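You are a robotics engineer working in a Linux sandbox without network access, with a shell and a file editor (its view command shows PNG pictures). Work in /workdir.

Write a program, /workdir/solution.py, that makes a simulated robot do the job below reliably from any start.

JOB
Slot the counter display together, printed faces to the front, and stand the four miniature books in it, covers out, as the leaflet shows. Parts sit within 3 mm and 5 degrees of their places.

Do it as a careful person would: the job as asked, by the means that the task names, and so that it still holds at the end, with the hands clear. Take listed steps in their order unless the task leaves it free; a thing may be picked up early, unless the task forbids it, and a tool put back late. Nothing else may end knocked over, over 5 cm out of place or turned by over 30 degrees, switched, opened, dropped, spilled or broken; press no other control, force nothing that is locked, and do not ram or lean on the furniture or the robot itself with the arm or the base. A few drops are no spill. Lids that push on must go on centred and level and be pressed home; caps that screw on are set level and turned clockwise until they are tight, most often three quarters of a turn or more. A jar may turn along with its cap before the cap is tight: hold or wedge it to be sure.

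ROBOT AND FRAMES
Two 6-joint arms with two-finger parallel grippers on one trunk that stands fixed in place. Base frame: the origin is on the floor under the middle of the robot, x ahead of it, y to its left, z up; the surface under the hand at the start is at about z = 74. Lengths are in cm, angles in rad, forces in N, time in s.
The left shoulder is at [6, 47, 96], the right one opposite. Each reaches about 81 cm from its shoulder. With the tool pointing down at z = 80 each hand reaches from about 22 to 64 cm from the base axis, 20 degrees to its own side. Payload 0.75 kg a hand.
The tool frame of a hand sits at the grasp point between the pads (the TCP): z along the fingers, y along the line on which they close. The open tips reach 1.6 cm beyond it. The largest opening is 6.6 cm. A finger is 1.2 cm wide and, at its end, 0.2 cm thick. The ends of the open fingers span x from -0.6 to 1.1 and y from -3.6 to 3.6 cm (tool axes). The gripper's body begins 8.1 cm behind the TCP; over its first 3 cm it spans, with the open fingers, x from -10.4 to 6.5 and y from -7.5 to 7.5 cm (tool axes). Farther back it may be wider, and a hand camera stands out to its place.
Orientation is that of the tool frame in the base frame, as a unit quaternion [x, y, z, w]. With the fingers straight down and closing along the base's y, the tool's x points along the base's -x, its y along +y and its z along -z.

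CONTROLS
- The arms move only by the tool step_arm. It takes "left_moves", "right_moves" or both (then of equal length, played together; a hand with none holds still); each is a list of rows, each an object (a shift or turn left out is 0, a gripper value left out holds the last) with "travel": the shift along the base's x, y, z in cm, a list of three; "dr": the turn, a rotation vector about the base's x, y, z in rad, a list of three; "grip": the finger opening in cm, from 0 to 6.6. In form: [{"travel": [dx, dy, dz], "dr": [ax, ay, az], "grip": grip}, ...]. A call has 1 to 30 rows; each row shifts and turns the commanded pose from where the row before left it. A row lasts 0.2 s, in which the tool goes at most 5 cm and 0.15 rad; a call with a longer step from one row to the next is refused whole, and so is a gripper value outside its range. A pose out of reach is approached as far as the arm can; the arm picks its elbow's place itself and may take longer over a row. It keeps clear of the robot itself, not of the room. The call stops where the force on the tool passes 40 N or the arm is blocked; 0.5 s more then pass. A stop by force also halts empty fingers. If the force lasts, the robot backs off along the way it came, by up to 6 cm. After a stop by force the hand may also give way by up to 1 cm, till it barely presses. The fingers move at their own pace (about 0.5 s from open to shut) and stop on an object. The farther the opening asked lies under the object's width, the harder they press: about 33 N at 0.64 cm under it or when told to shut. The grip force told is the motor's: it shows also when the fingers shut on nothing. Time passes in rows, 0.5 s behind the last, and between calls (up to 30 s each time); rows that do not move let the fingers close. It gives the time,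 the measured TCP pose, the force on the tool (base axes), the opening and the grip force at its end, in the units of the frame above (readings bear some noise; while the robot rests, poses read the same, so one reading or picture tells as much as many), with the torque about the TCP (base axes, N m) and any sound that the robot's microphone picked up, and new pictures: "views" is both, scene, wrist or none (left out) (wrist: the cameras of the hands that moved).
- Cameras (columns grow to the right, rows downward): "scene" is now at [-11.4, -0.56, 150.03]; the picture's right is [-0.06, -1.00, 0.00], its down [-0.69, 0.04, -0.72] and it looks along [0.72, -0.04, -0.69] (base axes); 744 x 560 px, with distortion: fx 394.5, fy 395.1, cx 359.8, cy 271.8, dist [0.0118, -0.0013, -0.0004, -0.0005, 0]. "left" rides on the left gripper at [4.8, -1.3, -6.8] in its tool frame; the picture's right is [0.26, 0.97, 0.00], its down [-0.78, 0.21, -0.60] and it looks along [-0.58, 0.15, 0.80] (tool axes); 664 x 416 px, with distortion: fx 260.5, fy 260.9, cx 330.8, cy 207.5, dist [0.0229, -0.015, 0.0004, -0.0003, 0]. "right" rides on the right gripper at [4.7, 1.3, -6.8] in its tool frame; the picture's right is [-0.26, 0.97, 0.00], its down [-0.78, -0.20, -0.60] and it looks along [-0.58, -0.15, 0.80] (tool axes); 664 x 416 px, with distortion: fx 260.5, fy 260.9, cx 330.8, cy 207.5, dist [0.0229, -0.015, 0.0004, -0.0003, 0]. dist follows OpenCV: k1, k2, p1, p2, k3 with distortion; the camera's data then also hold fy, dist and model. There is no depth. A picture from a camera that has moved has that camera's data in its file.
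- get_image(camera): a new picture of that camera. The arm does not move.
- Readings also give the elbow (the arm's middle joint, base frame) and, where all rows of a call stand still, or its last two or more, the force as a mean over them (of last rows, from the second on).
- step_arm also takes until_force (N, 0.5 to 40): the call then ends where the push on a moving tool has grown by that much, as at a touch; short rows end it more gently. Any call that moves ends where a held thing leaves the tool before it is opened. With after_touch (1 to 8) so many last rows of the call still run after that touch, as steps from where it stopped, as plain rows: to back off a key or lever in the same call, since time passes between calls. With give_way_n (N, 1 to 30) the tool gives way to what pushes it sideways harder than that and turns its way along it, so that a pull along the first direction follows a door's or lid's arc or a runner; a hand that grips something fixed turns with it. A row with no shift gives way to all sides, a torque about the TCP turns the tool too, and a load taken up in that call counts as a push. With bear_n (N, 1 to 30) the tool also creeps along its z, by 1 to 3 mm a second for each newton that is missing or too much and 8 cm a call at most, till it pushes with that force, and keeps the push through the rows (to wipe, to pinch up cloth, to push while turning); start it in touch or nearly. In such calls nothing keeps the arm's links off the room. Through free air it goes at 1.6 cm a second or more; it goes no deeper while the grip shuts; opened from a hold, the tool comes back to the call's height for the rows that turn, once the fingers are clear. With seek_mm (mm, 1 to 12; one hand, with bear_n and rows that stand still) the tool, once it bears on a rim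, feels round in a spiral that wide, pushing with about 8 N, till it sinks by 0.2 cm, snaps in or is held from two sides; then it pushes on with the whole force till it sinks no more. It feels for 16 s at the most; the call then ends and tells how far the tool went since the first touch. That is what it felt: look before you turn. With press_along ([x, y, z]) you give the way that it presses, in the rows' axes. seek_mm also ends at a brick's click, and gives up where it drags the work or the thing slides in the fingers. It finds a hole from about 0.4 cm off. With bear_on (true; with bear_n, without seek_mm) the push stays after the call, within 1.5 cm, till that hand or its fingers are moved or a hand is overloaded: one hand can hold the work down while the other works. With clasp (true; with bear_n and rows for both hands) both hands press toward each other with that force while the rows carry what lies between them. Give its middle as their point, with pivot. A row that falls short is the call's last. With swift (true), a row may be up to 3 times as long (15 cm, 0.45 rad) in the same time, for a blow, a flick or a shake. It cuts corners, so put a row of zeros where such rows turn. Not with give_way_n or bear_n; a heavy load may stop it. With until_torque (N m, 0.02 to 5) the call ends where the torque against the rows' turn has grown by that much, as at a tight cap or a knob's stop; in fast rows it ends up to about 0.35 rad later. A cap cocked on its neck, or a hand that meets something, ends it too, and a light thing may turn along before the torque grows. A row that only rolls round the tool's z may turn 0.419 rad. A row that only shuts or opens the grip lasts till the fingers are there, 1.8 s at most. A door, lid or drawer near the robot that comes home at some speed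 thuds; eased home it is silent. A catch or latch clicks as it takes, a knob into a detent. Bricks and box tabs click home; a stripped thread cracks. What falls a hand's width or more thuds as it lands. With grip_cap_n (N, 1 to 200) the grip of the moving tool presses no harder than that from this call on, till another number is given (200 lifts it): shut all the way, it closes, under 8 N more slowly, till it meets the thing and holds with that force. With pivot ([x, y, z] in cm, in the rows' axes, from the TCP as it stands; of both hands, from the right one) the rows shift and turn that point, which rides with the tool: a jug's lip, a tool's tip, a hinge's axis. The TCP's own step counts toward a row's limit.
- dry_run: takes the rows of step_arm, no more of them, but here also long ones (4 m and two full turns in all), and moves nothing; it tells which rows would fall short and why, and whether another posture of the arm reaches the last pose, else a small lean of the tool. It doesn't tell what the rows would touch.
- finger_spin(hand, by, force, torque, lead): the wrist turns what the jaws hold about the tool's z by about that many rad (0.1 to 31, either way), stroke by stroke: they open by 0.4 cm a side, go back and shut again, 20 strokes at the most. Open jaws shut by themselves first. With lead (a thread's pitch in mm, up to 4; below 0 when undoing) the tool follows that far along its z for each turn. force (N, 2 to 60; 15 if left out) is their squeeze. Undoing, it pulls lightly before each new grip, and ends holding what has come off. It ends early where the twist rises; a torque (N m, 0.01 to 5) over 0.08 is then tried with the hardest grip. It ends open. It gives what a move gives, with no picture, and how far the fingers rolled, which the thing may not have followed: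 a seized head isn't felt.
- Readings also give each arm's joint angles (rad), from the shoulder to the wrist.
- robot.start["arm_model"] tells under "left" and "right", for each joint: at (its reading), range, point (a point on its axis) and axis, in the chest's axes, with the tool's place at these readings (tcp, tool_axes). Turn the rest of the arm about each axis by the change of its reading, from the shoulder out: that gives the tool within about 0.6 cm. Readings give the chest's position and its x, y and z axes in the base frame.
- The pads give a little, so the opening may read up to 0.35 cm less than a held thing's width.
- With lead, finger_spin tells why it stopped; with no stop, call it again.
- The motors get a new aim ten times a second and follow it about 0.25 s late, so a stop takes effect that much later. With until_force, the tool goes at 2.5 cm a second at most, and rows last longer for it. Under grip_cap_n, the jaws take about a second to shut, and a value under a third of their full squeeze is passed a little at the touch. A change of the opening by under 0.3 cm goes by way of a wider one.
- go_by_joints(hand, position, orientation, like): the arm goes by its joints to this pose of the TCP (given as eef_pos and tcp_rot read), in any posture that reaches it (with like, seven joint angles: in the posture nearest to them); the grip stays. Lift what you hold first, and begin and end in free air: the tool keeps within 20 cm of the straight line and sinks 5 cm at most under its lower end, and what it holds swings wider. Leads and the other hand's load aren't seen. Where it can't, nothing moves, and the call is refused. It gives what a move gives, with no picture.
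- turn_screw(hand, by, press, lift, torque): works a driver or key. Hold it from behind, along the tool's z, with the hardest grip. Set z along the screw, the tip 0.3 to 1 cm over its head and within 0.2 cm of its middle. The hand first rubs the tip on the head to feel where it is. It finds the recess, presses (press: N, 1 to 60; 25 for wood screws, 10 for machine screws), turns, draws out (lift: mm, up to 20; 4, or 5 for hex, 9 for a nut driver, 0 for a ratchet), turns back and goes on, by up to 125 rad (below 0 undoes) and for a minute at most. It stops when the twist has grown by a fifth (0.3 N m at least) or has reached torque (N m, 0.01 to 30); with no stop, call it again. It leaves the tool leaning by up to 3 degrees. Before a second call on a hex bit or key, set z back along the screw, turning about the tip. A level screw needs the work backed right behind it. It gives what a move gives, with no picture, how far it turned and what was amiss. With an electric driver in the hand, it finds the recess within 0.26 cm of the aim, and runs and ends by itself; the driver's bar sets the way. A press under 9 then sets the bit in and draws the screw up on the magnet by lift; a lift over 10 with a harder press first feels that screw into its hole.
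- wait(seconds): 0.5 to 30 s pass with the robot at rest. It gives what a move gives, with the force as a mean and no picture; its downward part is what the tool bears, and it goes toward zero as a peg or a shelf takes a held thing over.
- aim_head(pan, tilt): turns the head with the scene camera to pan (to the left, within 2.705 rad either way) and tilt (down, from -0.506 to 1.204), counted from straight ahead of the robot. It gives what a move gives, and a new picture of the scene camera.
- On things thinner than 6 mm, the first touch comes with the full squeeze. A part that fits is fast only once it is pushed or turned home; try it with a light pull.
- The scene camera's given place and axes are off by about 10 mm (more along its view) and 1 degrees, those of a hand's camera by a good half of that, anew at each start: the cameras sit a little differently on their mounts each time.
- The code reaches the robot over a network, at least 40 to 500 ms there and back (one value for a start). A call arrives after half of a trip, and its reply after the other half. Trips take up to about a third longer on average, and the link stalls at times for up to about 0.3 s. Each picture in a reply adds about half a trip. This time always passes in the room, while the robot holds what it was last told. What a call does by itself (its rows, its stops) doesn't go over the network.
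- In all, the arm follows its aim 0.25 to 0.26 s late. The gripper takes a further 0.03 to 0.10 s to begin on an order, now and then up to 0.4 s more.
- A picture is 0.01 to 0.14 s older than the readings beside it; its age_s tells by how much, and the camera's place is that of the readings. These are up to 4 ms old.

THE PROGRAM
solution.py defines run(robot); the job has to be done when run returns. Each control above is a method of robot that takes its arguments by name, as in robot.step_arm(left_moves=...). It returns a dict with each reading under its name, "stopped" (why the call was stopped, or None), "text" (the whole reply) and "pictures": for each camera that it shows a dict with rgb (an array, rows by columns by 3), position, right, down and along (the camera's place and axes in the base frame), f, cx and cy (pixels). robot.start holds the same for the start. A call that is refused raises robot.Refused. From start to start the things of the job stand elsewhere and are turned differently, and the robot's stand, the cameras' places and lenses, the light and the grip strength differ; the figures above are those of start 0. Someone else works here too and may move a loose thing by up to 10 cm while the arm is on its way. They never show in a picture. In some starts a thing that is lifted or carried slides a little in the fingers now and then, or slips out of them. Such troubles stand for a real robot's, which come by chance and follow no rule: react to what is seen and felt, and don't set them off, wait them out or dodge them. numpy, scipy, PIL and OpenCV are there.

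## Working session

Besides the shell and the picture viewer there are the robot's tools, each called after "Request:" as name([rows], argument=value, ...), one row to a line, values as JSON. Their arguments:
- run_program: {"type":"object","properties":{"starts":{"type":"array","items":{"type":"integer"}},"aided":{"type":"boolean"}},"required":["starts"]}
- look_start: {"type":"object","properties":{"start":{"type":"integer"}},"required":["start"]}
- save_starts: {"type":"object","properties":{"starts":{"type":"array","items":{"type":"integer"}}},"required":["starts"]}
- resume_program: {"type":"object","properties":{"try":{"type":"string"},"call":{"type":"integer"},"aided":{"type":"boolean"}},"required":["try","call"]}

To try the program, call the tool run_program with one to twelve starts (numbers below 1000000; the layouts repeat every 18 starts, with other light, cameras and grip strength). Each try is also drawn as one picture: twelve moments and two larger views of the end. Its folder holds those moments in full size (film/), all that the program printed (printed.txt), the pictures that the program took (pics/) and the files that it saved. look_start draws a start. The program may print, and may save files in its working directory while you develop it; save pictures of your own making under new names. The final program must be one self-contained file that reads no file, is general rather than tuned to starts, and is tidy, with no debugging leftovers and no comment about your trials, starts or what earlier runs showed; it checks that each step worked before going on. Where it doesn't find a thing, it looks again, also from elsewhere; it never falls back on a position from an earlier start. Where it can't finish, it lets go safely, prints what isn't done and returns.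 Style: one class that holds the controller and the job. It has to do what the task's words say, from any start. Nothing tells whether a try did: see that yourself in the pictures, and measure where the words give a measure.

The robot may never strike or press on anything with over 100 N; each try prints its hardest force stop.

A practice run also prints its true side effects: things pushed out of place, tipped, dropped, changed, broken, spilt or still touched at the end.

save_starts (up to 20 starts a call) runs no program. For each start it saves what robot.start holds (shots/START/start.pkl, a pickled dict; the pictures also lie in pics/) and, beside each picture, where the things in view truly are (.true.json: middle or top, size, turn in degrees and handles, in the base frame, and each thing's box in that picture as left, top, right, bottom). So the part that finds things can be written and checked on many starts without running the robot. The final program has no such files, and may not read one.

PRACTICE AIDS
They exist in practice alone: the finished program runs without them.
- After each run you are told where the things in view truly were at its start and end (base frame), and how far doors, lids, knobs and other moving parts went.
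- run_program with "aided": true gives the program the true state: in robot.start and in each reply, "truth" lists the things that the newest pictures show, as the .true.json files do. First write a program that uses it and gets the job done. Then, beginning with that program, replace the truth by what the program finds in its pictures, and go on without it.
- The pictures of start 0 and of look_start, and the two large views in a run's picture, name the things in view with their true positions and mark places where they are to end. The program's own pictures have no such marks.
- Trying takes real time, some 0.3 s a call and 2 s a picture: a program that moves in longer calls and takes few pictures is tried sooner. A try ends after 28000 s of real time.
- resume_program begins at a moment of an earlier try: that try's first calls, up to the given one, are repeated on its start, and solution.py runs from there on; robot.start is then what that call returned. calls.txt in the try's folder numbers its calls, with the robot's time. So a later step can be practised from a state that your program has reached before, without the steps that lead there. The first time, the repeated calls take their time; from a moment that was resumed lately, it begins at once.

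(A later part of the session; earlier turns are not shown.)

View /workdir/tmp/sheet0.png

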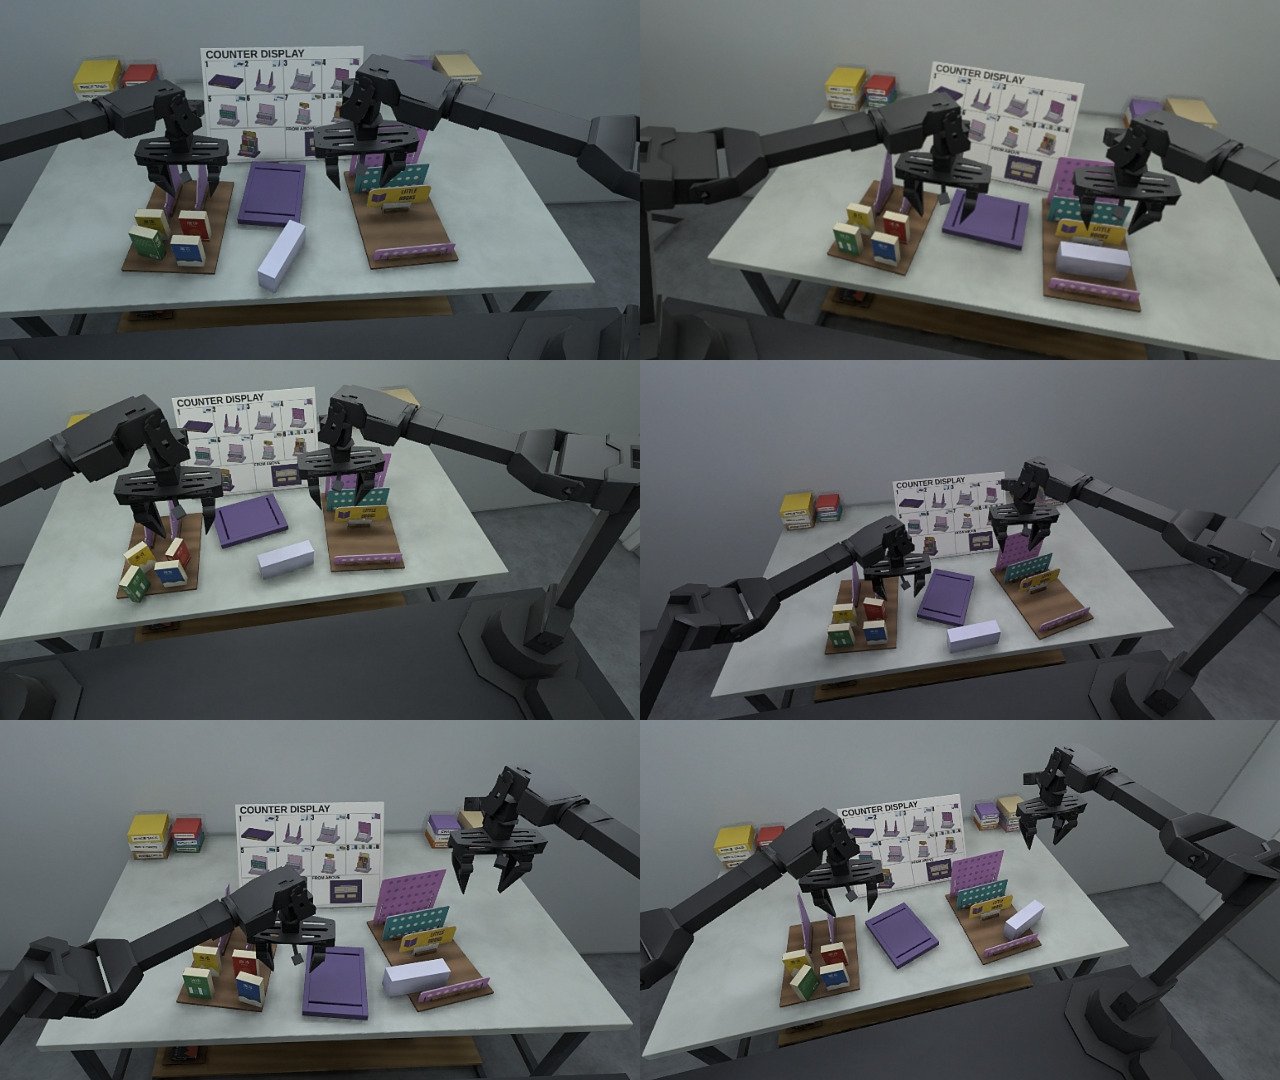

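View /workdir/tmp/sheet1.png

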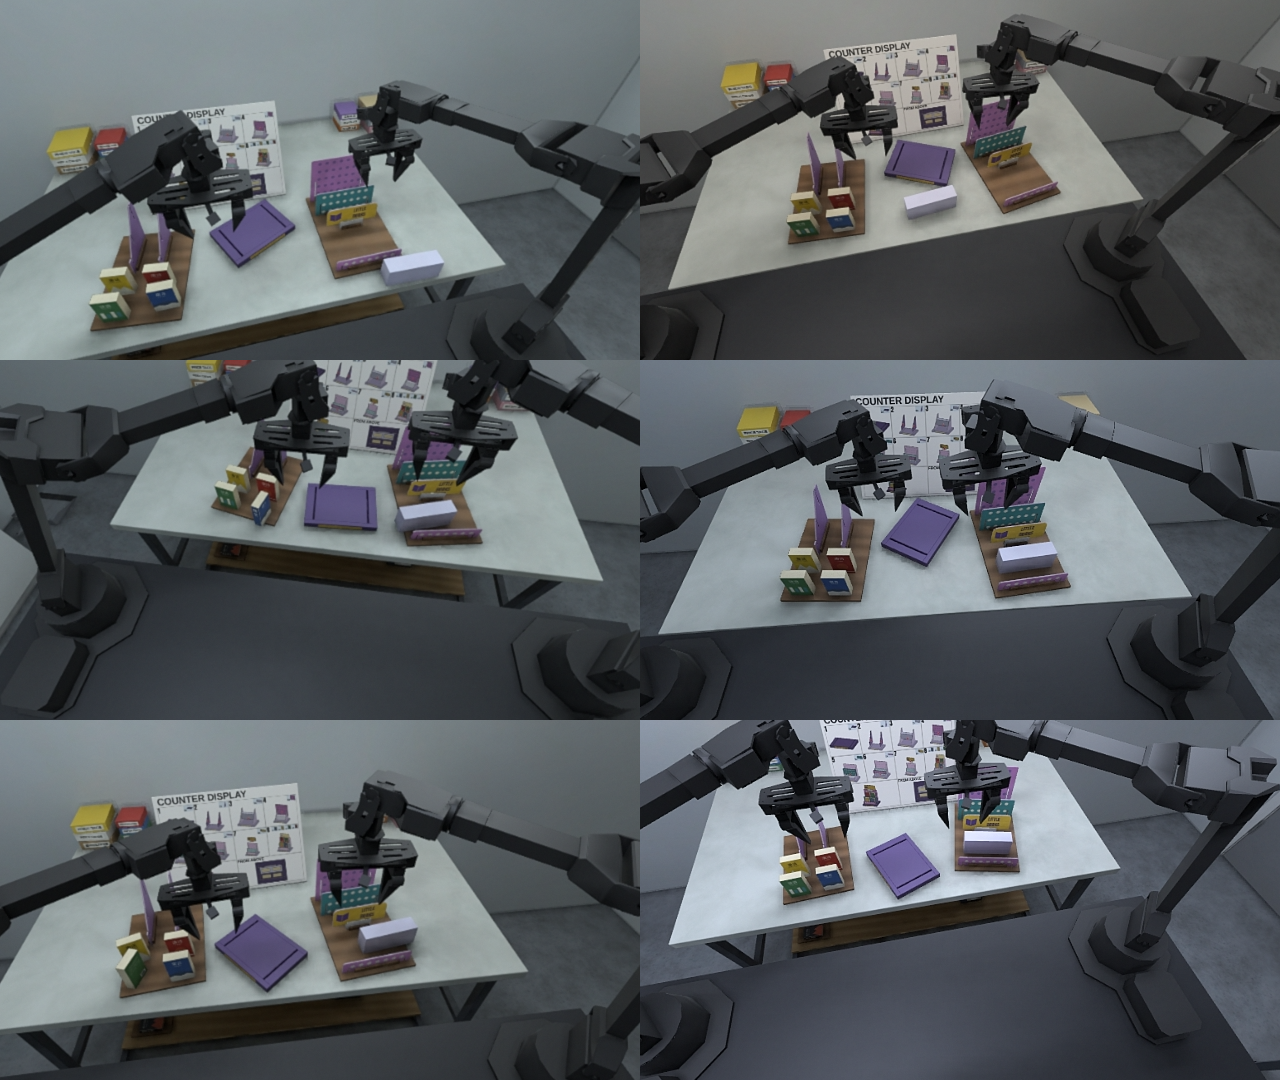

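```bash
cd /workdir; cat > explib.py <<'EOF'
import numpy as np, pickle, time
from scipy.spatial.transform import Rotation as Rot
DOWN=np.array([[-1,0,0],[0,1,0],[0,0,-1.]])
def Rz(a): return Rot.from_rotvec([0,0,np.radians(a)]).as_matrix()
def Ry(a): return Rot.from_rotvec([0,np.radians(a),0]).as_matrix()
def Rx(a): return Rot.from_rotvec([np.radians(a),0,0]).as_matrix()
class X:
    def __init__(s,robot):
        s.r=robot; s.last=robot.start; s.log=[]
        s.cmd={h:s.pose(h) for h in('left','right')}
    def pose(s,h):
        return np.array(s.last[h+'_eef_pos'],float),Rot.from_quat(s.last[h+'_tcp_rot']).as_matrix()
    def rec(s,r,tag=''):
        s.last=r
        s.log.append(dict(tag=tag,cmd={h:(c[0].copy(),c[1].copy()) for h,c in s.cmd.items()},**{k:v for k,v in r.items()}))
        return r
    def go(s,h,p=None,R=None,grip=None,step=3.,views='none',hold=0,tag='',**kw):
        p0,R0=s.cmd[h]
        p=p0 if p is None else np.array(p,float); R=R0 if R is None else R
        d=p-p0; w=Rot.from_matrix(R@R0.T).as_rotvec()
        n=max(1,int(np.ceil(max(np.linalg.norm(d)/step,np.linalg.norm(w)/0.12))))
        rows=[dict(travel=list(d/n),dr=list(w/n)) for _ in range(n)]+[dict(travel=[0,0,0]) for _ in range(hold)]
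        if grip is not None:
            for r in rows: r['grip']=grip
        while rows:
            a,rows=rows[:30],rows[30:]
            r=s.r.step_arm(**{h+'_moves':a},views=views if not rows else 'none',**kw)
        s.cmd[h]=(p,R)
        s.rec(r,tag)
        q,Q=s.pose(h)
        print(tag,h,'t',r['time'],'cmd',np.round(p,2),'err',np.round(q-p,2),'rot',np.round(np.degrees(Rot.from_matrix(Q@R.T).as_rotvec()),2),'F',r[h+'_force'],'gap',r[h+'_finger_gap'],r['stopped'])
        return r
    def save(s,name='log.pkl'):
        pickle.dump(s.log,open(name,'wb'))
EOF
cat > mk.sh <<'EOF'
#!/bin/bash
cat explib.py "$1" > solution.py
EOF
chmod +x mk.sh
cat > e1.py <<'EOF'
def run(robot):
    x=X(robot)
    x.go('right',[30,-40,108])
    x.go('left',[38,15,105])
    for p,pitch in [([55,-2,103],-35),([60,-2,98],-35),([66,7,99],-35),([66,-12,99],-35),([62,7,91],-35),([62,-8,91],-35),([60,-2,86],-35)]:
        r=x.go('left',p,Rz(-10)@Ry(pitch)@DOWN,views='wrist',hold=2)
    print(r['text'])
    print(r.get('truth'))
    x.go('left',[50,0,100])
    x.go('left',[30,40,108],DOWN)
    x.rec(robot.aim_head(pan=0,tilt=0.8))
    x.save()
EOF
./mk.sh e1.py
```

```text
(no output)
```

Request:
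run_program(starts=[0], aided=true)

```text
start 0: the program ran to its end; ended at 28 s after 12 calls; force stops 0; side effects: none; picture: runs/003_start0/film.png
truly, at the start (base frame, cm): display plinth middle [55.6, 0.5, 75.0], turned 172.0 degrees; side panel middle [54.1, 24.6, 82.5], turned -95.0 degrees; side panel middle [53.4, 17.7, 82.5], turned -95.0 degrees; front lip middle [35.5, -30.0, 76.6], turned -87.0 degrees; middle panel middle [55.2, -28.8, 79.2], turned -87.0 degrees; back panel middle [61.0, -28.5, 83.3], turned -87.0 degrees; card step middle [35.7, -1.2, 77.0], turned -29.0 degrees; header sign middle [49.0, -29.2, 78.8], turned -87.0 degrees; red miniature book middle [42.9, 17.8, 78.9], turned 175.0 degrees; green miniature book middle [38.9, 27.4, 78.9], turned -19.0 degrees; yellow miniature book middle [43.8, 27.2, 78.9], turned 175.0 degrees; blue miniature book middle [36.4, 18.5, 78.9], turned 175.0 degrees; side panel holder middle [47.8, 22.1, 75.1], turned -95.0 degrees; cross panel holder middle [48.5, -29.3, 75.0], turned -87.0 degrees; counter display leaflet middle [77.5, -3.0, 87.3], turned -90.0 degrees
truly, at the end (base frame, cm): display plinth middle [55.6, 0.5, 75.0], turned 172.0 degrees; side panel middle [54.1, 24.6, 82.5], turned -95.0 degrees; side panel middle [53.4, 17.7, 82.5], turned -95.0 degrees; front lip middle [35.5, -30.0, 76.6], turned -87.0 degrees; middle panel middle [55.2, -28.8, 79.2], turned -87.0 degrees; back panel middle [61.0, -28.5, 83.3], turned -87.0 degrees; card step middle [35.7, -1.2, 77.0], turned -29.0 degrees; header sign middle [49.0, -29.2, 78.8], turned -87.0 degrees; red miniature book middle [42.9, 17.8, 78.9], turned 175.0 degrees; green miniature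 book middle [38.9, 27.4, 78.9], turned -19.0 degrees; yellow miniature book middle [43.8, 27.2, 78.9], turned 175.0 degrees; blue miniature book middle [36.4, 18.5, 78.9], turned 175.0 degrees; cross panel holder middle [48.5, -29.3, 75.0], turned -87.0 degrees
nts allow a turn about the tool's z of: [3.665, -2.443]
chest position: [0.0, -0.01, 96.0]
chest axes: [[1.0, 0.0, 0.0], [0.0, 1.0, 0.0], [0.0, 0.0, 1.0]]
head pan, tilt: [-0.061, 0.764]
[{'name': 'display plinth', 'centre': [55.6, 0.5, 75.0], 'size': [20.0, 14.6, 2.0], 'yaw': 172.0, 'tilt': 0, 'foot_top_z': [74.0, 76.0]}, {'name': 'side panel', 'centre': [54.1, 24.6, 82.5], 'size': [0.3, 12.0, 15.4], 'yaw': -95.0, 'tilt': 3, 'foot_top_z': [74.8, 90.2]}, {'name': 'side panel', 'centre': [53.4, 17.7, 82.5], 'size': [0.3, 12.0, 15.4], 'yaw': -95.0, 'tilt': 3, 'foot_top_z': [74.8, 90.2]}, {'name': 'front lip', 'centre': [35.5, -30.0, 76.6], 'size': [18.0, 0.3, 3.6], 'yaw': -87.0, 'tilt': 0, 'foot_top_z': [74.8, 78.4]}, {'name': 'middle panel', 'centre': [55.2, -28.8, 79.2], 'size': [18.0, 0.3, 8.8], 'yaw': -87.0, 'tilt': 0, 'foot_top_z': [74.8, 83.6]}, {'name': 'back panel', 'centre': [61.0, -28.5, 83.3], 'size': [18.0, 0.3, 17.0], 'yaw': -87.0, 'tilt': 3, 'foot_top_z': [74.8, 91.8]}, {'name': 'card step', 'centre': [35.7, -1.2, 77.0], 'size': [14.4, 4.0, 6.0], 'yaw': -29.0, 'tilt': 0, 'foot_top_z': [74.0, 80.0]}, {'name': 'header sign', 'centre': [49.0, -29.2, 78.8], 'size': [15.0, 0.9, 8.0], 'yaw': -87.0, 'tilt': 0, 'foot_top_z': [74.8, 82.8]}, {'name': 'red miniature book', 'centre': [42.9, 17.8, 78.9], 'size': [2.2, 5.6, 8.2], 'yaw': 175.0, 'tilt': 0, 'foot_top_z': [74.8, 83.0]}, {'name': 'green miniature book', 'centre': [38.9, 27.4, 78.9], 'size': [2.2, 5.6, 8.2], 'yaw': -19.0, 'tilt': 0, 'foot_top_z': [74.8,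 83.0]}, {'name': 'yellow miniature book', 'centre': [43.8, 27.2, 78.9], 'size': [2.2, 5.6, 8.2], 'yaw': 175.0, 'tilt': 0, 'foot_top_z': [74.8, 83.0]}, {'name': 'blue miniature book', 'centre': [36.4, 18.5, 78.9], 'size': [2.2, 5.6, 8.2], 'yaw': 175.0, 'tilt': 0, 'foot_top_z': [74.8, 83.0]}, {'name': 'side panel holder', 'centre': [47.8, 22.1, 75.1], 'size': [20.0, 27.0, 2.2], 'yaw': -95.0, 'tilt': 0, 'foot_top_z': [74.0, 76.2]}, {'name': 'counter display leaflet', 'centre': [77.5, -3.0, 87.3], 'size': [42.0, 19.3, 26.5], 'yaw': -90.0, 'tilt': 0, 'foot_top_z': [74.0, 100.5]}, {'name': 'cross panel holder', 'centre': [48.5, -29.3, 75.0], 'size': [20.0, 30.0, 2.0], 'yaw': -87.0, 'tilt': 0, 'foot_top_z': [74.0, 76.0]}]
 left t 21.7 cmd [ 50.   0. 100.] err [-10.17  23.59   3.48] rot [ 1.38 14.5   3.47] F [2.0, -1.4, -0.2] gap 6.6 None
 left t 25.9 cmd [ 30.  40. 108.] err [-10.35  23.38   4.37] rot [ 0.   13.21  3.79] F [-0.9, -1.7, -2.8] gap 6.6 None
```

```bash
cd /workdir; cut -c1-400 runs/003_start0/printed.txt; cat runs/003_start0/calls.txt | cut -c1-300; ls -R runs/003_start0
```

```text
 right t 2.6 cmd [ 30. -40. 108.] err [0.27 0.2  0.27] rot [ 0.57  0.23 -0.12] F [1.5, 0.9, 1.5] gap 6.63 None
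 left t 4.3 cmd [ 38.  15. 105.] err [ 0.34  0.06 -0.95] rot [ 0.57  0.57 -0.  ] F [0.3, -0.5, -1.8] gap 6.6 None
 left t 6.3 cmd [ 55.  -2. 103.] err [-6.63  6.46  0.69] rot [ 1.23 14.38  3.55] F [-0.9, 1.2, -0.3] gap 6.6 None
 left t 7.8 cmd [60. -2. 98.] err [-10.22   6.74   3.92] rot [ 1.51 14.24  3.76] F [-0.8, 1.8, 0.9] gap 6.6 None
 left t 10.2 cmd [66.  7. 99.] err [-9.95  6.8   2.46] rot [ 2.13 15.48  4.03] F [6.7, -5.1, 1.0] gap 6.6 None
 left t 11.5 cmd [ 66. -12.  99.] err [-10.41  23.32   3.85] rot [ 1.15 14.38  3.4 ] F [-2.2, 0.9, -0.1] gap 6.6 None
 left t 14.8 cmd [62.  7. 91.] err [-10.32  23.42   3.39] rot [ 1.27 15.32  3.65] F [2.8, -1.1, -0.8] gap 6.6 None
 left t 17.3 cmd [62. -8. 91.] err [-10.65  23.55   3.97] rot [ 1.22 14.38  3.18] F [-3.5, 2.8, -1.5] gap 6.6 None
 left t 19.4 cmd [60. -2. 86.] err [-10.56  23.75   3.1 ] rot [ 1.6  15.3   3.75] F [3.6, -2.8, -1.0] gap 6.6 None
time: 19.4
left_eef_pos: [49.44, 21.75, 89.1]
left_tcp_rot: [0.052, 0.984, -0.014, 0.17]
left_force: [3.6, -2.8, -1.0]
left_mean force: [3.57, -2.16, -0.67]
left_wrist_torque: [0.02, 0.1, 0.01]
left_finger_gap: 6.6
left_finger_force: 0.1
left_joint angles: [0.585, 0.403, 0.0, 1.628, -0.202, 0.81, 0.597]
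left_elbow: [20.34, 37.57, 121.24]
right_eef_pos: [30.07, -39.87, 108.23]
right_tcp_rot: [-0.001, 1.0, 0.001, -0.009]
right_force: [1.0, 0.9, -0.7]
right_mean force: [1.28, 0.3, 0.07]
right_wrist_torque: [0.01, -0.04, 0.01]
right_finger_gap: 6.63
right_finger_force: 0.1
right_joint angles: [0.283, -0.344, 0.0, 1.85, 0.007, 1.653, 0.279]
right_elbow: [1.71, -48.24, 126.0]
left joints allow a turn about the tool's z of: [3.665, -2.443]
chest position: [0.0, -0.01, 96.0]
chest axes: [[1.0, 0.0, 0.0], [0.0, 1.0, 0.0], [0.0, 0.0, 1.0]]
head pan, tilt: [-0.061, 0.764]
[{'name': 'display plinth', 'centre': [55.6, 0.5, 75.0], 'size': [20.0, 14.6, 2.0], 'yaw': 172.0, 'tilt': 0, 'foot_top_z': [74.0, 76.0]}, {'name': 'side panel', 'centre': [54.1, 24.6, 82.5], 'size': [0.3, 12.0, 15.4], 'yaw': -95.0, 'tilt': 3, 'foot_top_z': [74.8, 90.2]}, {'name': 'side panel', 'centre': [53.4, 17.7, 82.5], 'size': [0.3, 12.0, 15.4], 'yaw': -95.0, 'tilt': 3, 'foot_top_z': [74.8, 90
 left t 21.7 cmd [ 50.   0. 100.] err [-10.17  23.59   3.48] rot [ 1.38 14.5   3.47] F [2.0, -1.4, -0.2] gap 6.6 None
 left t 25.9 cmd [ 30.  40. 108.] err [-10.35  23.38   4.37] rot [ 0.   13.21  3.79] F [-0.9, -1.7, -2.8] gap 6.6 None
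1 2.6 s step_arm
2 4.3 s step_arm
3 6.3 s step_arm
4 7.8 s step_arm
5 10.2 s step_arm
6 11.5 s step_arm
7 14.8 s step_arm
8 17.3 s step_arm
9 19.4 s step_arm
10 21.7 s step_arm
11 25.9 s step_arm
12 27.3 s aim_head
runs/003_start0:
calls.txt
film
film.png
log.pkl
pics
printed.txt
solution.py

runs/003_start0/film:
00_0s.png
01_0s.png
02_7s.png
03_7s.png
04_15s.png
05_15s.png
06_22s.png
07_22s.png
08_27s.png
09_27s.png
10_28s.png
11_28s.png

runs/003_start0/pics:
000_left.json
000_left.png
000_right.json
000_right.png
000_scene.json
000_scene.png
003_left.json
003_left.png
005_left.json
005_left.png
006_left.json
006_left.png
007_left.json
007_left.png
008_left.json
008_left.png
010_left.json
010_left.png
011_left.json
011_left.png
015_scene.json
015_scene.png
```

View /workdir/runs/003_start0/film.png

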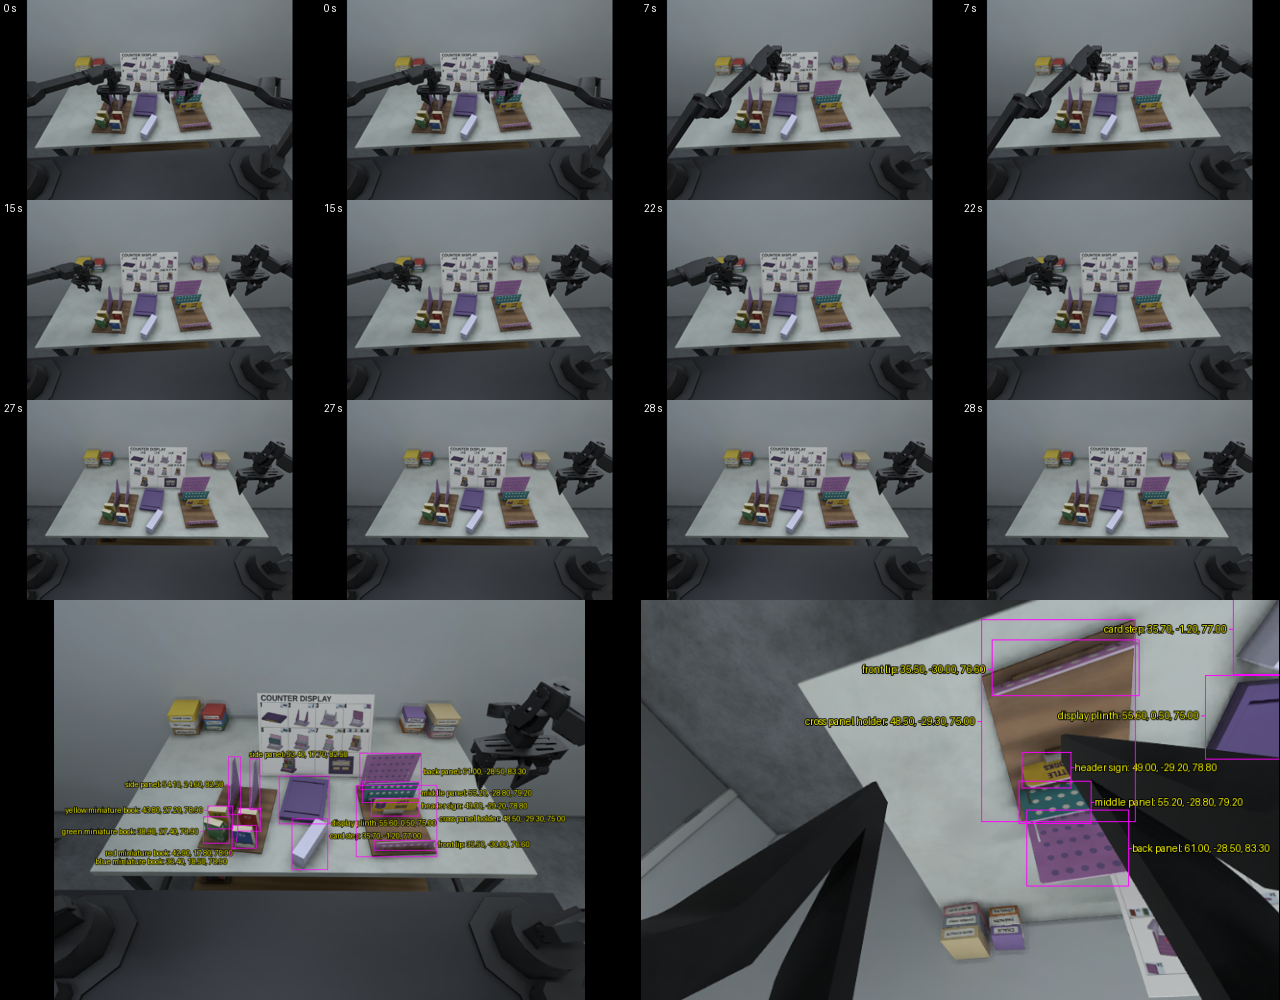

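```bash
cd /workdir; cat > kin.py <<'EOF'
import numpy as np
from scipy.spatial.transform import Rotation as Rot
class Arm:
    def __init__(s,m,chest=(0,0,96)):
        keep=[0,1,3,4,5,6]
        s.at=np.array(m['at'])[keep]; s.rng=np.array(m['range'])[keep]
        s.pt=np.array(m['point'])[keep]+chest; s.ax=np.array(m['axis'])[keep]
        s.ax/=np.linalg.norm(s.ax,axis=1)[:,None]
        s.tcp=np.array(m['tcp'])+chest; s.R=Rot.from_matrix(np.array(m['tool_axes']).T).as_matrix()
    def fk(s,q):
        R=np.eye(3); t=np.zeros(3); P=[];A=[]
        for i in range(6):
            P.append(R@s.pt[i]+t); A.append(R@s.ax[i])
            Q=Rot.from_rotvec(s.ax[i]*(q[i]-s.at[i])).as_matrix()
            t=t+R@(s.pt[i]-Q@s.pt[i]); R=R@Q
        return R@s.tcp+t,R@s.R,np.array(P),np.array(A)
    def ik(s,p,R,q=None):
        q=s.at.copy() if q is None else q.copy()
        for _ in range(60):
            a,B,P,A=s.fk(q)
            e=np.r_[p-a,20*Rot.from_matrix(R@B.T).as_rotvec()]
            if np.linalg.norm(e)<1e-3: break
            J=np.vstack([np.cross(A,a-P).T,20*A.T])
            d=np.linalg.solve(J.T@J+1.0*np.eye(6),J.T@e)
            q=np.clip(q+d*min(1,0.4/np.abs(d).max()),s.rng[:,0],s.rng[:,1])
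        return q,np.linalg.norm(e)
EOF
python3 -c "
import pickle,numpy as np
from kin import *
from explib import *
d=pickle.load(open('shots/0/start.pkl','rb'))
L=Arm(d['arm_model']['left'])
print(L.fk(np.zeros(6)))
log=pickle.load(open('runs/003_start0/log.pkl','rb'))
for r in log:
    q=np.array(r['left_joint angles'])[[0,1,3,4,5,6]]
    p,R,P,A=L.fk(q)
    print(np.round(q,2),np.round(p-r['left_eef_pos'],2), np.linalg.norm(P[4]-P[1]).round(2), r['stopped'], [k for k in r if k not in log[0]])
print(log[2]['text'])
"; python3 -c "
import cv2,numpy as np
ims=[cv2.rotate(cv2.imread(f'/workdir/runs/003_start0/pics/{n}_left.png'),cv2.ROTATE_180) for n in ['003','005','006','007']]
cv2.imwrite('/workdir/tmp/a.png',np.vstack([np.hstack(ims[:2]),np.hstack(ims[2:])]))"
```

```text
(array([ 11.94794062,  47.0050744 , 175.9865202 ]), array([[ 9.99999486e-01,  6.99324734e-04, -7.34694707e-04],
       [-6.99351028e-04,  9.99999755e-01, -3.55321062e-05],
       [ 7.34669679e-04,  3.60458975e-05,  9.99999729e-01]]), array([[  6.        ,  47.        ,  91.2       ],
       [  6.        ,  47.        ,  96.        ],
       [ 11.95711869,  47.00548255, 126.00055011],
       [ 11.95769452,  47.00131055, 145.99867708],
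       [ 11.95164271,  46.99910404, 156.00363877],
       [ 11.95298506,  46.99584284, 166.48513139]]), array([[ 0.00000000e+00,  0.00000000e+00, -1.00000000e+00],
       [-7.19305378e-05,  9.99999997e-01,  0.00000000e+00],
       [-7.19305378e-05,  9.99999997e-01,  1.09435826e-17],
       [-1.35886714e-05, -2.31104753e-06, -1.00000000e+00],
       [-1.44042774e-04,  9.99999989e-01,  2.04516003e-05],
       [-8.66549710e-05,  6.14277941e-05, -9.99999994e-01]]))
[0.77 0.37 1.4  0.   1.38 0.76] [0.02 0.01 0.01] 49.89 None []
[0.78 0.36 1.14 0.   1.67 0.78] [0.04 0.05 0.01] 53.95 None ["left joints allow a turn about the tool's z of"]
[ 0.86  0.91  0.23 -0.24  1.72  0.69] [0.02 0.03 0.02] 60.58 None ['left hand out of reach, approached as far as the arm can', "left joints allow a turn about the tool's z of"]
[ 0.84  0.94  0.22 -0.23  1.7   0.68] [0.03 0.01 0.1 ] 60.59 None ['left hand out of reach, approached as far as the arm can', "left joints allow a turn about the tool's z of"]
[ 0.64  0.76  0.58 -0.17  1.5   0.52] [0.02 0.02 0.07] 59.46 None ['left_mean force', 'right_mean force', "left joints allow a turn about the tool's z of"]
[ 0.68  0.92  0.24 -0.18  1.67  0.52] [-0.03  0.02 -0.02] 60.57 None ['left hand out of reach, approached as far as the arm can', "left joints allow a turn about the tool's z of"]
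[ 0.38  0.27  1.64 -0.1   0.89  0.32] [-0.    0.01 -0.06] 45.4 None ['left_mean force', 'right_mean force', "left joints allow a turn about the tool's z of"]
[ 0.67  0.5   1.27 -0.2   1.07  0.62] [ 0.02  0.03 -0.03] 52.05 None ['left_mean force', 'right_mean force', "left joints allow a turn about the tool's z of"]
[ 0.58  0.4   1.63 -0.2   0.81  0.6 ] [ 0.   -0.03  0.02] 45.72 None ['left_mean force', 'right_mean force', "left joints allow a turn about the tool's z of"]
[ 0.7  -0.02  1.72 -0.2   1.14  0.64] [-0.   -0.04 -0.01] 43.78 None ["left joints allow a turn about the tool's z of"]
[-0.74 -0.36  1.74 -0.16  1.93 -0.71] [-0.04  0.02 -0.04] 43.42 None ["left joints allow a turn about the tool's z of"]
[-0.74 -0.35  1.73 -0.16  1.94 -0.72] [-0.01  0.02  0.02] 43.57 None []
time: 6.3
left_eef_pos: [48.37, 4.46, 103.69]
left_tcp_rot: [0.053, 0.982, -0.017, 0.178]
left_force: [-0.9, 1.2, -0.3]
left_wrist_torque: [-0.11, -0.02, -0.02]
left_finger_gap: 6.6
left_finger_force: 0.2
left_joint angles: [0.864, 0.906, 0.0, 0.232, -0.236, 1.721, 0.688]
left_elbow: [23.82, 26.08, 109.66]
left hand out of reach, approached as far as the arm can: row 6 (row 6: the arm is stretched; short by 1.6 cm and 0.035 rad)
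right_eef_pos: [30.17, -39.83, 108.24]
right_tcp_rot: [-0.001, 1.0, 0.001, -0.008]
right_force: [1.7, 0.7, 0.1]
right_wrist_torque: [-0.02, -0.13, -0.03]
right_finger_gap: 6.63
right_finger_force: 0.0
right_joint angles: [0.283, -0.34, 0.0, 1.847, 0.007, 1.651, 0.279]
right_elbow: [1.51, -48.03, 126.01]
left joints allow a turn about the tool's z of: [3.665, -2.269]
chest position: [0.0, -0.01, 96.0]
chest axes: [[1.0, 0.0, 0.0], [0.0, 1.0, 0.0], [0.0, 0.0, 1.0]]
head pan, tilt: [-0.061, 0.764]
```

View /workdir/tmp/a.png

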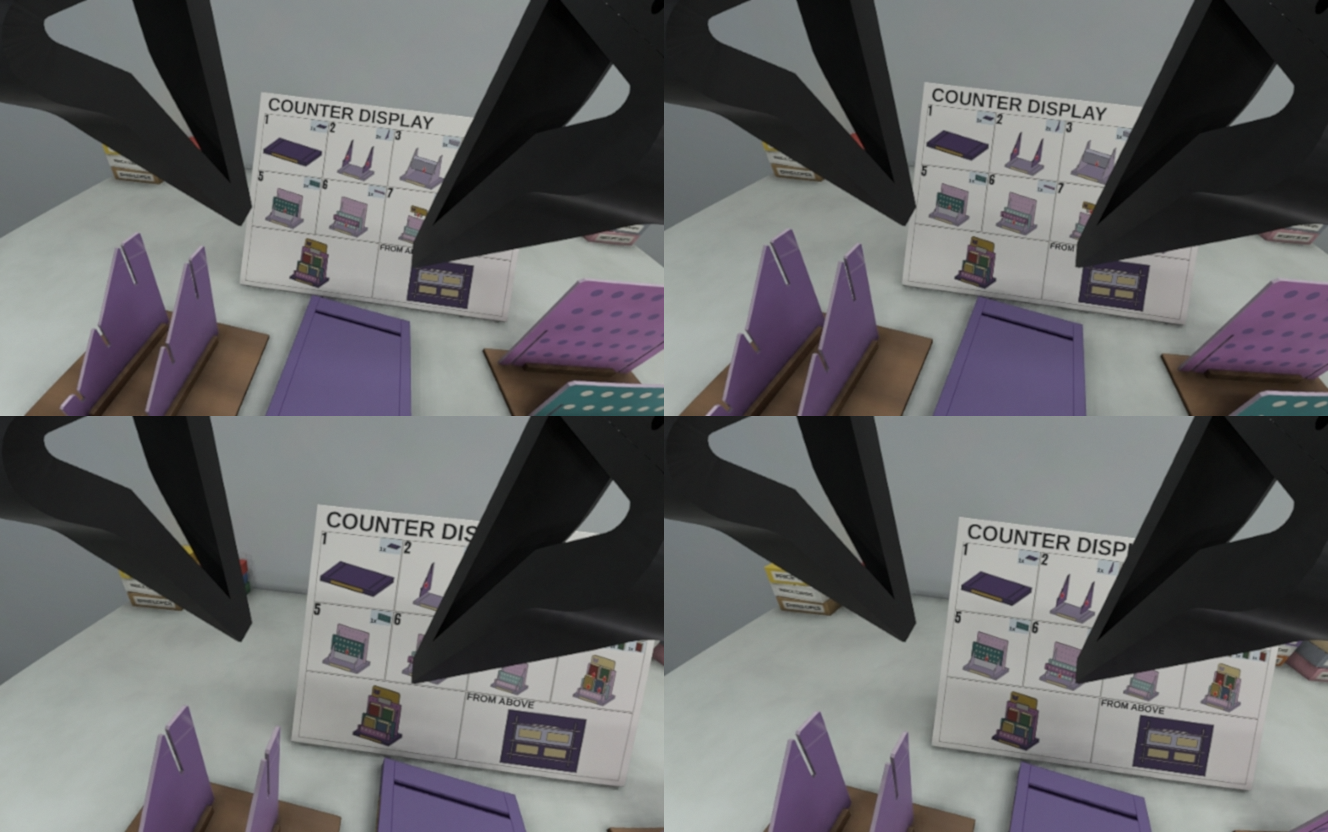

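```bash
cd /workdir; cat > mk.sh <<'EOF'
#!/bin/bash
cat kin.py explib.py "$1" > solution.py
EOF
cat > e2.py <<'EOF'
def plan(start):
    out=[]
    for h,sy,ys in (('left',1,[19,9]),('right',-1,[-11,-1])):
        A=Arm(start['arm_model'][h]); sh=np.array([6,47*sy,96.])
        for (lx,lz,pit) in ((73.4,94.4,0),(69.5,86.7,18),(65.3,78.5,30)):
            for y in ys:
                if lz<80 and y==ys[0]: continue
                if lz<80: y=4.4+10*sy
                tgt=np.array([lx,y,lz])
                az=np.degrees(np.arctan2(y-sh[1],lx-6))+sy*9
                R=Rz(az)@Ry(-90+pit)@DOWN@Rz(165*sy)
                al=R@np.array([-0.58,0.15*sy,0.8]); cam=R@np.array([4.8,-1.3*sy,-6.8])
                for d in np.arange(14,30,1.):
                    p=tgt-d*al-cam
                    q0=A.at.copy(); q0[5]=2.5*sy; q0[1]=0.7;q0[2]=0.6;q0[4]=0.4
                    best=None
                    for sg in (1,-1):
                        q0[5]=2.5*sg
                        q,e=A.ik(p,R,q0)
                        if e<0.05 and q[2]>0.3: best=q
                    if best is not None: break
                print(h,tgt,d,p.round(1),None if best is None else best.round(2))
                if best is not None: out.append((h,p,R,best))
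    return out
def run(robot):
    x=X(robot)
    x.go('right',[30,-45,110])
    x.go('left',[30,45,110])
    P=plan(robot.start)
    for h in('left','right'):
        sy=1 if h=='left' else -1
        L=[a for a in P if a[0]==h]
        def gj(p,R,q):
            try:
                r=robot.go_by_joints(hand=h,position=list(p),orientation=list(Rot.from_matrix(R).as_quat()),like=list(np.insert(q,2,0)))
                x.rec(r); print(h,r[h+'_eef_pos'],r[h+'_joint angles'],r['stopped'])
            except robot.Refused as e: print('ref',e)
        gj(L[0][1]+[-12,8*sy,10],L[0][2],L[0][3])
        for _,p,R,q in L:
            gj(p,R,q)
            x.rec(robot.get_image(camera=h))
        gj(L[0][1]+[-12,8*sy,10],L[0][2],L[0][3])
        gj([30,45*sy,110],DOWN,np.array([0,-.3,1.8,0,1.6,0]))
    x.save()
EOF
./mk.sh e2.py; python3 -c "
from solution import *
plan(pickle.load(open('shots/15/start.pkl','rb')))"
```

```text
left [73.4 19.  94.4] 29.0 [ 58.9  28.7 105.2] None
left [73.4  9.  94.4] 14.0 [69.8 12.1 97.4] [ 0.56  0.85  1.2   0.41 -0.52  3.04]
left [69.5 19.  86.7] 14.0 [66.8 21.4 90.9] [ 0.46  0.68  1.55  0.51 -0.39  2.98]
left [69.5  9.  86.7] 14.0 [67.1 11.7 90.9] [ 0.58  0.81  1.29  0.73 -0.28  2.76]
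left [65.3 14.4 78.5] 14.0 [63.7 16.7 83.3] [ 0.53  0.79  1.5   0.73 -0.25  2.79]
right [ 73.4 -11.   94.4] 29.0 [ 59.9 -22.1 105.2] None
right [73.4 -1.  94.4] 14.0 [70.1 -4.4 97.4] [ 0.64  1.03  0.85  0.58 -0.36  2.86]
right [ 69.5 -11.   86.7] 14.0 [ 67.  -13.7  90.9] [ 0.55  0.78  1.35  0.66 -0.3   2.82]
right [69.5 -1.  86.7] 14.0 [67.3 -3.9 90.9] [ 0.66  0.98  0.96 -1.83  0.19 -0.99]
right [65.3 -5.6 78.5] 18.0 [62.9 -9.9 86.7] [ 0.62  0.79  1.35  1.3  -0.15  2.19]
```

```bash
cd /workdir; sed -i 's/Rz(165\*sy)/Rz(150*sy)/; s/(65.3,78.5,30)/(65.3,78.5,42)/' e2.py; ./mk.sh e2.py; python3 -c "
from solution import *
plan(pickle.load(open('shots/15/start.pkl','rb')))"
```

```text
left [73.4 19.  94.4] 14.0 [69.7 22.3 96.9] [ 0.42  0.72  1.48  0.31 -0.65 -2.87]
left [73.4  9.  94.4] 14.0 [70.1 12.7 96.9] [ 0.54  0.86  1.21  0.38 -0.53 -2.95]
left [69.5 19.  86.7] 14.0 [66.8 22.1 90.4] [ 0.44  0.68  1.57  0.46 -0.4  -2.99]
left [69.5  9.  86.7] 20.0 [64.6 16.2 94.3] [ 0.52  0.62  1.53  0.48 -0.3  -3.04]
left [65.3 14.4 78.5] 14.0 [64.6 17.2 83.3] [ 0.51  0.8   1.33 -0.6   0.21 -1.92]
right [ 73.4 -11.   94.4] 14.0 [ 70.  -14.7  96.9] [ 0.52  0.83  1.27  0.36 -0.56 -2.93]
right [73.4 -1.  94.4] 16.0 [69.3 -6.5 97.7] [ 0.62  0.93  1.02  0.44 -0.42 -3.02]
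right [ 69.5 -11.   86.7] 18.0 [ 65.4 -16.9  93. ] [ 0.51  0.66  1.52  0.49 -0.32 -3.04]
right [69.5 -1.  86.7] 14.0 [67.5 -4.6 90.4] [ 0.65  0.97  0.99  1.18 -0.18  2.55]
right [65.3 -5.6 78.5] 14.0 [64.9 -8.4 83.3] [ 0.61  0.96  1.   -0.35  0.36 -2.18]
```

Request:
run_program(starts=[15])

```text
start 15: the program ran to its end; ended at 47 s after 28 calls; force stops 0; side effects: none; picture: runs/004_start15/film.png
truly, at the start (base frame, cm): display plinth middle [37.5, -5.6, 75.0], turned 93.0 degrees; side panel middle [51.8, 26.8, 82.5], turned -94.0 degrees; side panel middle [51.4, 19.8, 82.5], turned -94.0 degrees; front lip middle [34.3, -30.2, 76.6], turned -94.0 degrees; middle panel middle [54.1, -31.4, 79.2], turned -94.0 degrees; back panel middle [59.9, -31.8, 83.3], turned -94.0 degrees; card step middle [40.8, -30.6, 77.8], turned -94.0 degrees; header sign middle [47.8, -31.0, 78.8], turned -94.0 degrees; red miniature book middle [39.5, 17.8, 78.9], turned 124.0 degrees; green miniature book middle [35.0, 28.6, 78.9], turned 176.0 degrees; yellow miniature book middle [41.5, 29.0, 78.9], turned 176.0 degrees; blue miniature book middle [34.4, 20.1, 78.9], turned 176.0 degrees; cross panel holder middle [47.3, -31.0, 75.0], turned -94.0 degrees; side panel holder middle [45.6, 24.1, 75.1], turned -94.0 degrees; counter display leaflet middle [72.7, 4.4, 87.3], turned -91.0 degrees
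truly, at the end (base frame, cm): display plinth middle [37.5, -5.6, 75.0], turned 93.0 degrees; side panel middle [50.2, 31.7, 82.5], turned -84.0 degrees; side panel middle [49.8, 24.3, 82.5], turned -85.0 degrees; front lip middle [34.4, -30.2, 76.6], turned -94.0 degrees; middle panel middle [54.1, -31.4, 79.2], turned -94.0 degrees; back panel middle [60.7, -33.1, 83.3], turned -94.0 degrees; card step middle [40.8, -30.6, 77.8], turned -94.0 degrees; header sign middle [47.8, -31.0, 78.8], turned -94.0 degrees; red miniature book middle [39.6, 20.2, 78.9], turned 134.0 degrees; green miniature book middle [33.5, 30.1, 78.9], turned -175.0 degrees; yellow miniature book middle [39.8, 31.6, 78.9], turned -175.0 degrees; blue miniature book middle [34.1, 21.6, 78.9], turned -174.0 degrees; cross panel holder middle [47.3, -31.0, 75.0], turned -94.0 degrees; side panel holder middle [44.6, 27.3, 75.1], turned -85.0 degrees
 right t 1.8 cmd [ 30. -45. 110.] err [ 0.12  0.27 -0.29] rot [ 0.23  0.34 -0.  ] F [0.0, 1.0, -0.9] gap 6.59 None
 left t 5.5 cmd [ 30.  45. 110.] err [ 0.12 -0.21  0.34] rot [-1.14  0.8   0.13] F [0.4, -0.1, -1.8] gap 6.65 None
left [73.4 19.  94.4] 14.0 [69.7 22.3 96.9] [ 0.42  0.72  1.48  0.31 -0.65 -2.87]
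left [73.4  9.  94.4] 14.0 [70.1 12.7 96.9] [ 0.54  0.86  1.21  0.38 -0.53 -2.95]
left [69.5 19.  86.7] 14.0 [66.8 22.1 90.4] [ 0.44  0.68  1.57  0.46 -0.4  -2.99]
left [69.5  9.  86.7] 20.0 [64.6 16.2 94.3] [ 0.52  0.62  1.53  0.48 -0.3  -3.04]
left [65.3 14.4 78.5] 14.0 [64.6 17.2 83.3] [ 0.51  0.8   1.33 -0.6   0.21 -1.92]
right [ 73.4 -11.   94.4] 14.0 [ 70.  -14.7  96.9] [ 0.52  0.83  1.27  0.36 -0.56 -2.93]
right [73.4 -1.  94.4] 16.0 [69.3 -6.5 97.7] [ 0.62  0.93  1.02  0.44 -0.42 -3.02]
right [ 69.5 -11.   86.7] 18.0 [ 65.4 -16.9  93. ] [ 0.51  0.66  1.52  0.49 -0.32 -3.04]
right [69.5 -1.  86.7] 14.0 [67.5 -4.6 90.4] [ 0.65  0.97  0.99  1.18 -0.18  2.55]
right [65.3 -5.6 78.5] 14.0 [64.9 -8.4 83.3] [ 0.61  0.96  1.   -0.35  0.36 -2.18]
left [57.74, 30.4, 106.46] [0.354, 0.154, 0.0, 2.061, 0.202, -0.644, -2.777] None
left [69.58, 22.98, 95.76] [0.417, 0.728, 0.0, 1.496, 0.314, -0.656, -2.878] None
left [69.39, 12.01, 95.65] [0.557, 0.862, 0.0, 1.229, 0.38, -0.531, -2.95] None
left [66.5, 21.52, 88.83] [0.45, 0.714, 0.0, 1.562, 0.447, -0.407, -2.974] None
left [64.05, 16.13, 91.21] [0.531, 0.658, 0.0, 1.546, 0.482, -0.298, -3.04] None
left [64.1, 17.3, 82.3] [0.508, 0.806, 0.0, 1.349, -0.613, 0.208, -1.908] None
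left [57.92, 30.2, 105.12] [0.358, 0.178, 0.0, 2.061, 0.208, -0.637, -2.787] None
left [30.07, 44.88, 109.17] [0.089, -0.365, 0.0, 1.836, 0.0, 1.698, 0.08] None
right [58.08, -22.75, 106.43] [0.492, 0.241, 0.0, 1.934, 0.283, -0.611, -2.852] None
right [69.84, -15.0, 95.58] [0.517, 0.831, 0.0, 1.293, 0.361, -0.557, -2.929] None
right [68.93, -6.19, 96.29] [0.623, 0.942, 0.0, 1.04, 0.449, -0.424, -3.037] None
right [65.16, -16.74, 90.55] [0.517, 0.693, 0.0, 1.515, 0.482, -0.319, -3.039] None
right [67.31, -4.95, 88.99] [0.646, 0.983, 0.0, 1.002, 1.173, -0.183, 2.552] None
right [64.49, -8.44, 81.7] [0.618, 0.984, 0.0, 1.004, -0.344, 0.367, -2.183] None
right [58.28, -22.5, 105.07] [0.492, 0.267, 0.0, 1.93, 0.279, -0.609, -2.848] None
right [29.99, -44.88, 109.2] [0.087, -0.367, 0.0, 1.836, 0.002, 1.7, 0.08] None
```

```bash
cd /workdir; ls runs/004_start15/pics/*.png; python3 -c "
import cv2,numpy as np,glob
fs=sorted(glob.glob('/workdir/runs/004_start15/pics/*.png'))[3:]
ims=[cv2.imread(f) for f in fs]
cv2.imwrite('/workdir/tmp/a.png',np.vstack([np.hstack(ims[0:2]),np.hstack(ims[2:4]),np.hstack([ims[4],ims[9]])]))
cv2.imwrite('/workdir/tmp/b.png',np.vstack([np.hstack(ims[5:7]),np.hstack(ims[7:9])]))"
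```

```text
runs/004_start15/pics/000_left.png
runs/004_start15/pics/000_right.png
runs/004_start15/pics/000_scene.png
runs/004_start15/pics/007_left.png
runs/004_start15/pics/009_left.png
runs/004_start15/pics/011_left.png
runs/004_start15/pics/013_left.png
runs/004_start15/pics/016_left.png
runs/004_start15/pics/022_right.png
runs/004_start15/pics/025_right.png
runs/004_start15/pics/027_right.png
runs/004_start15/pics/030_right.png
runs/004_start15/pics/032_right.png
```

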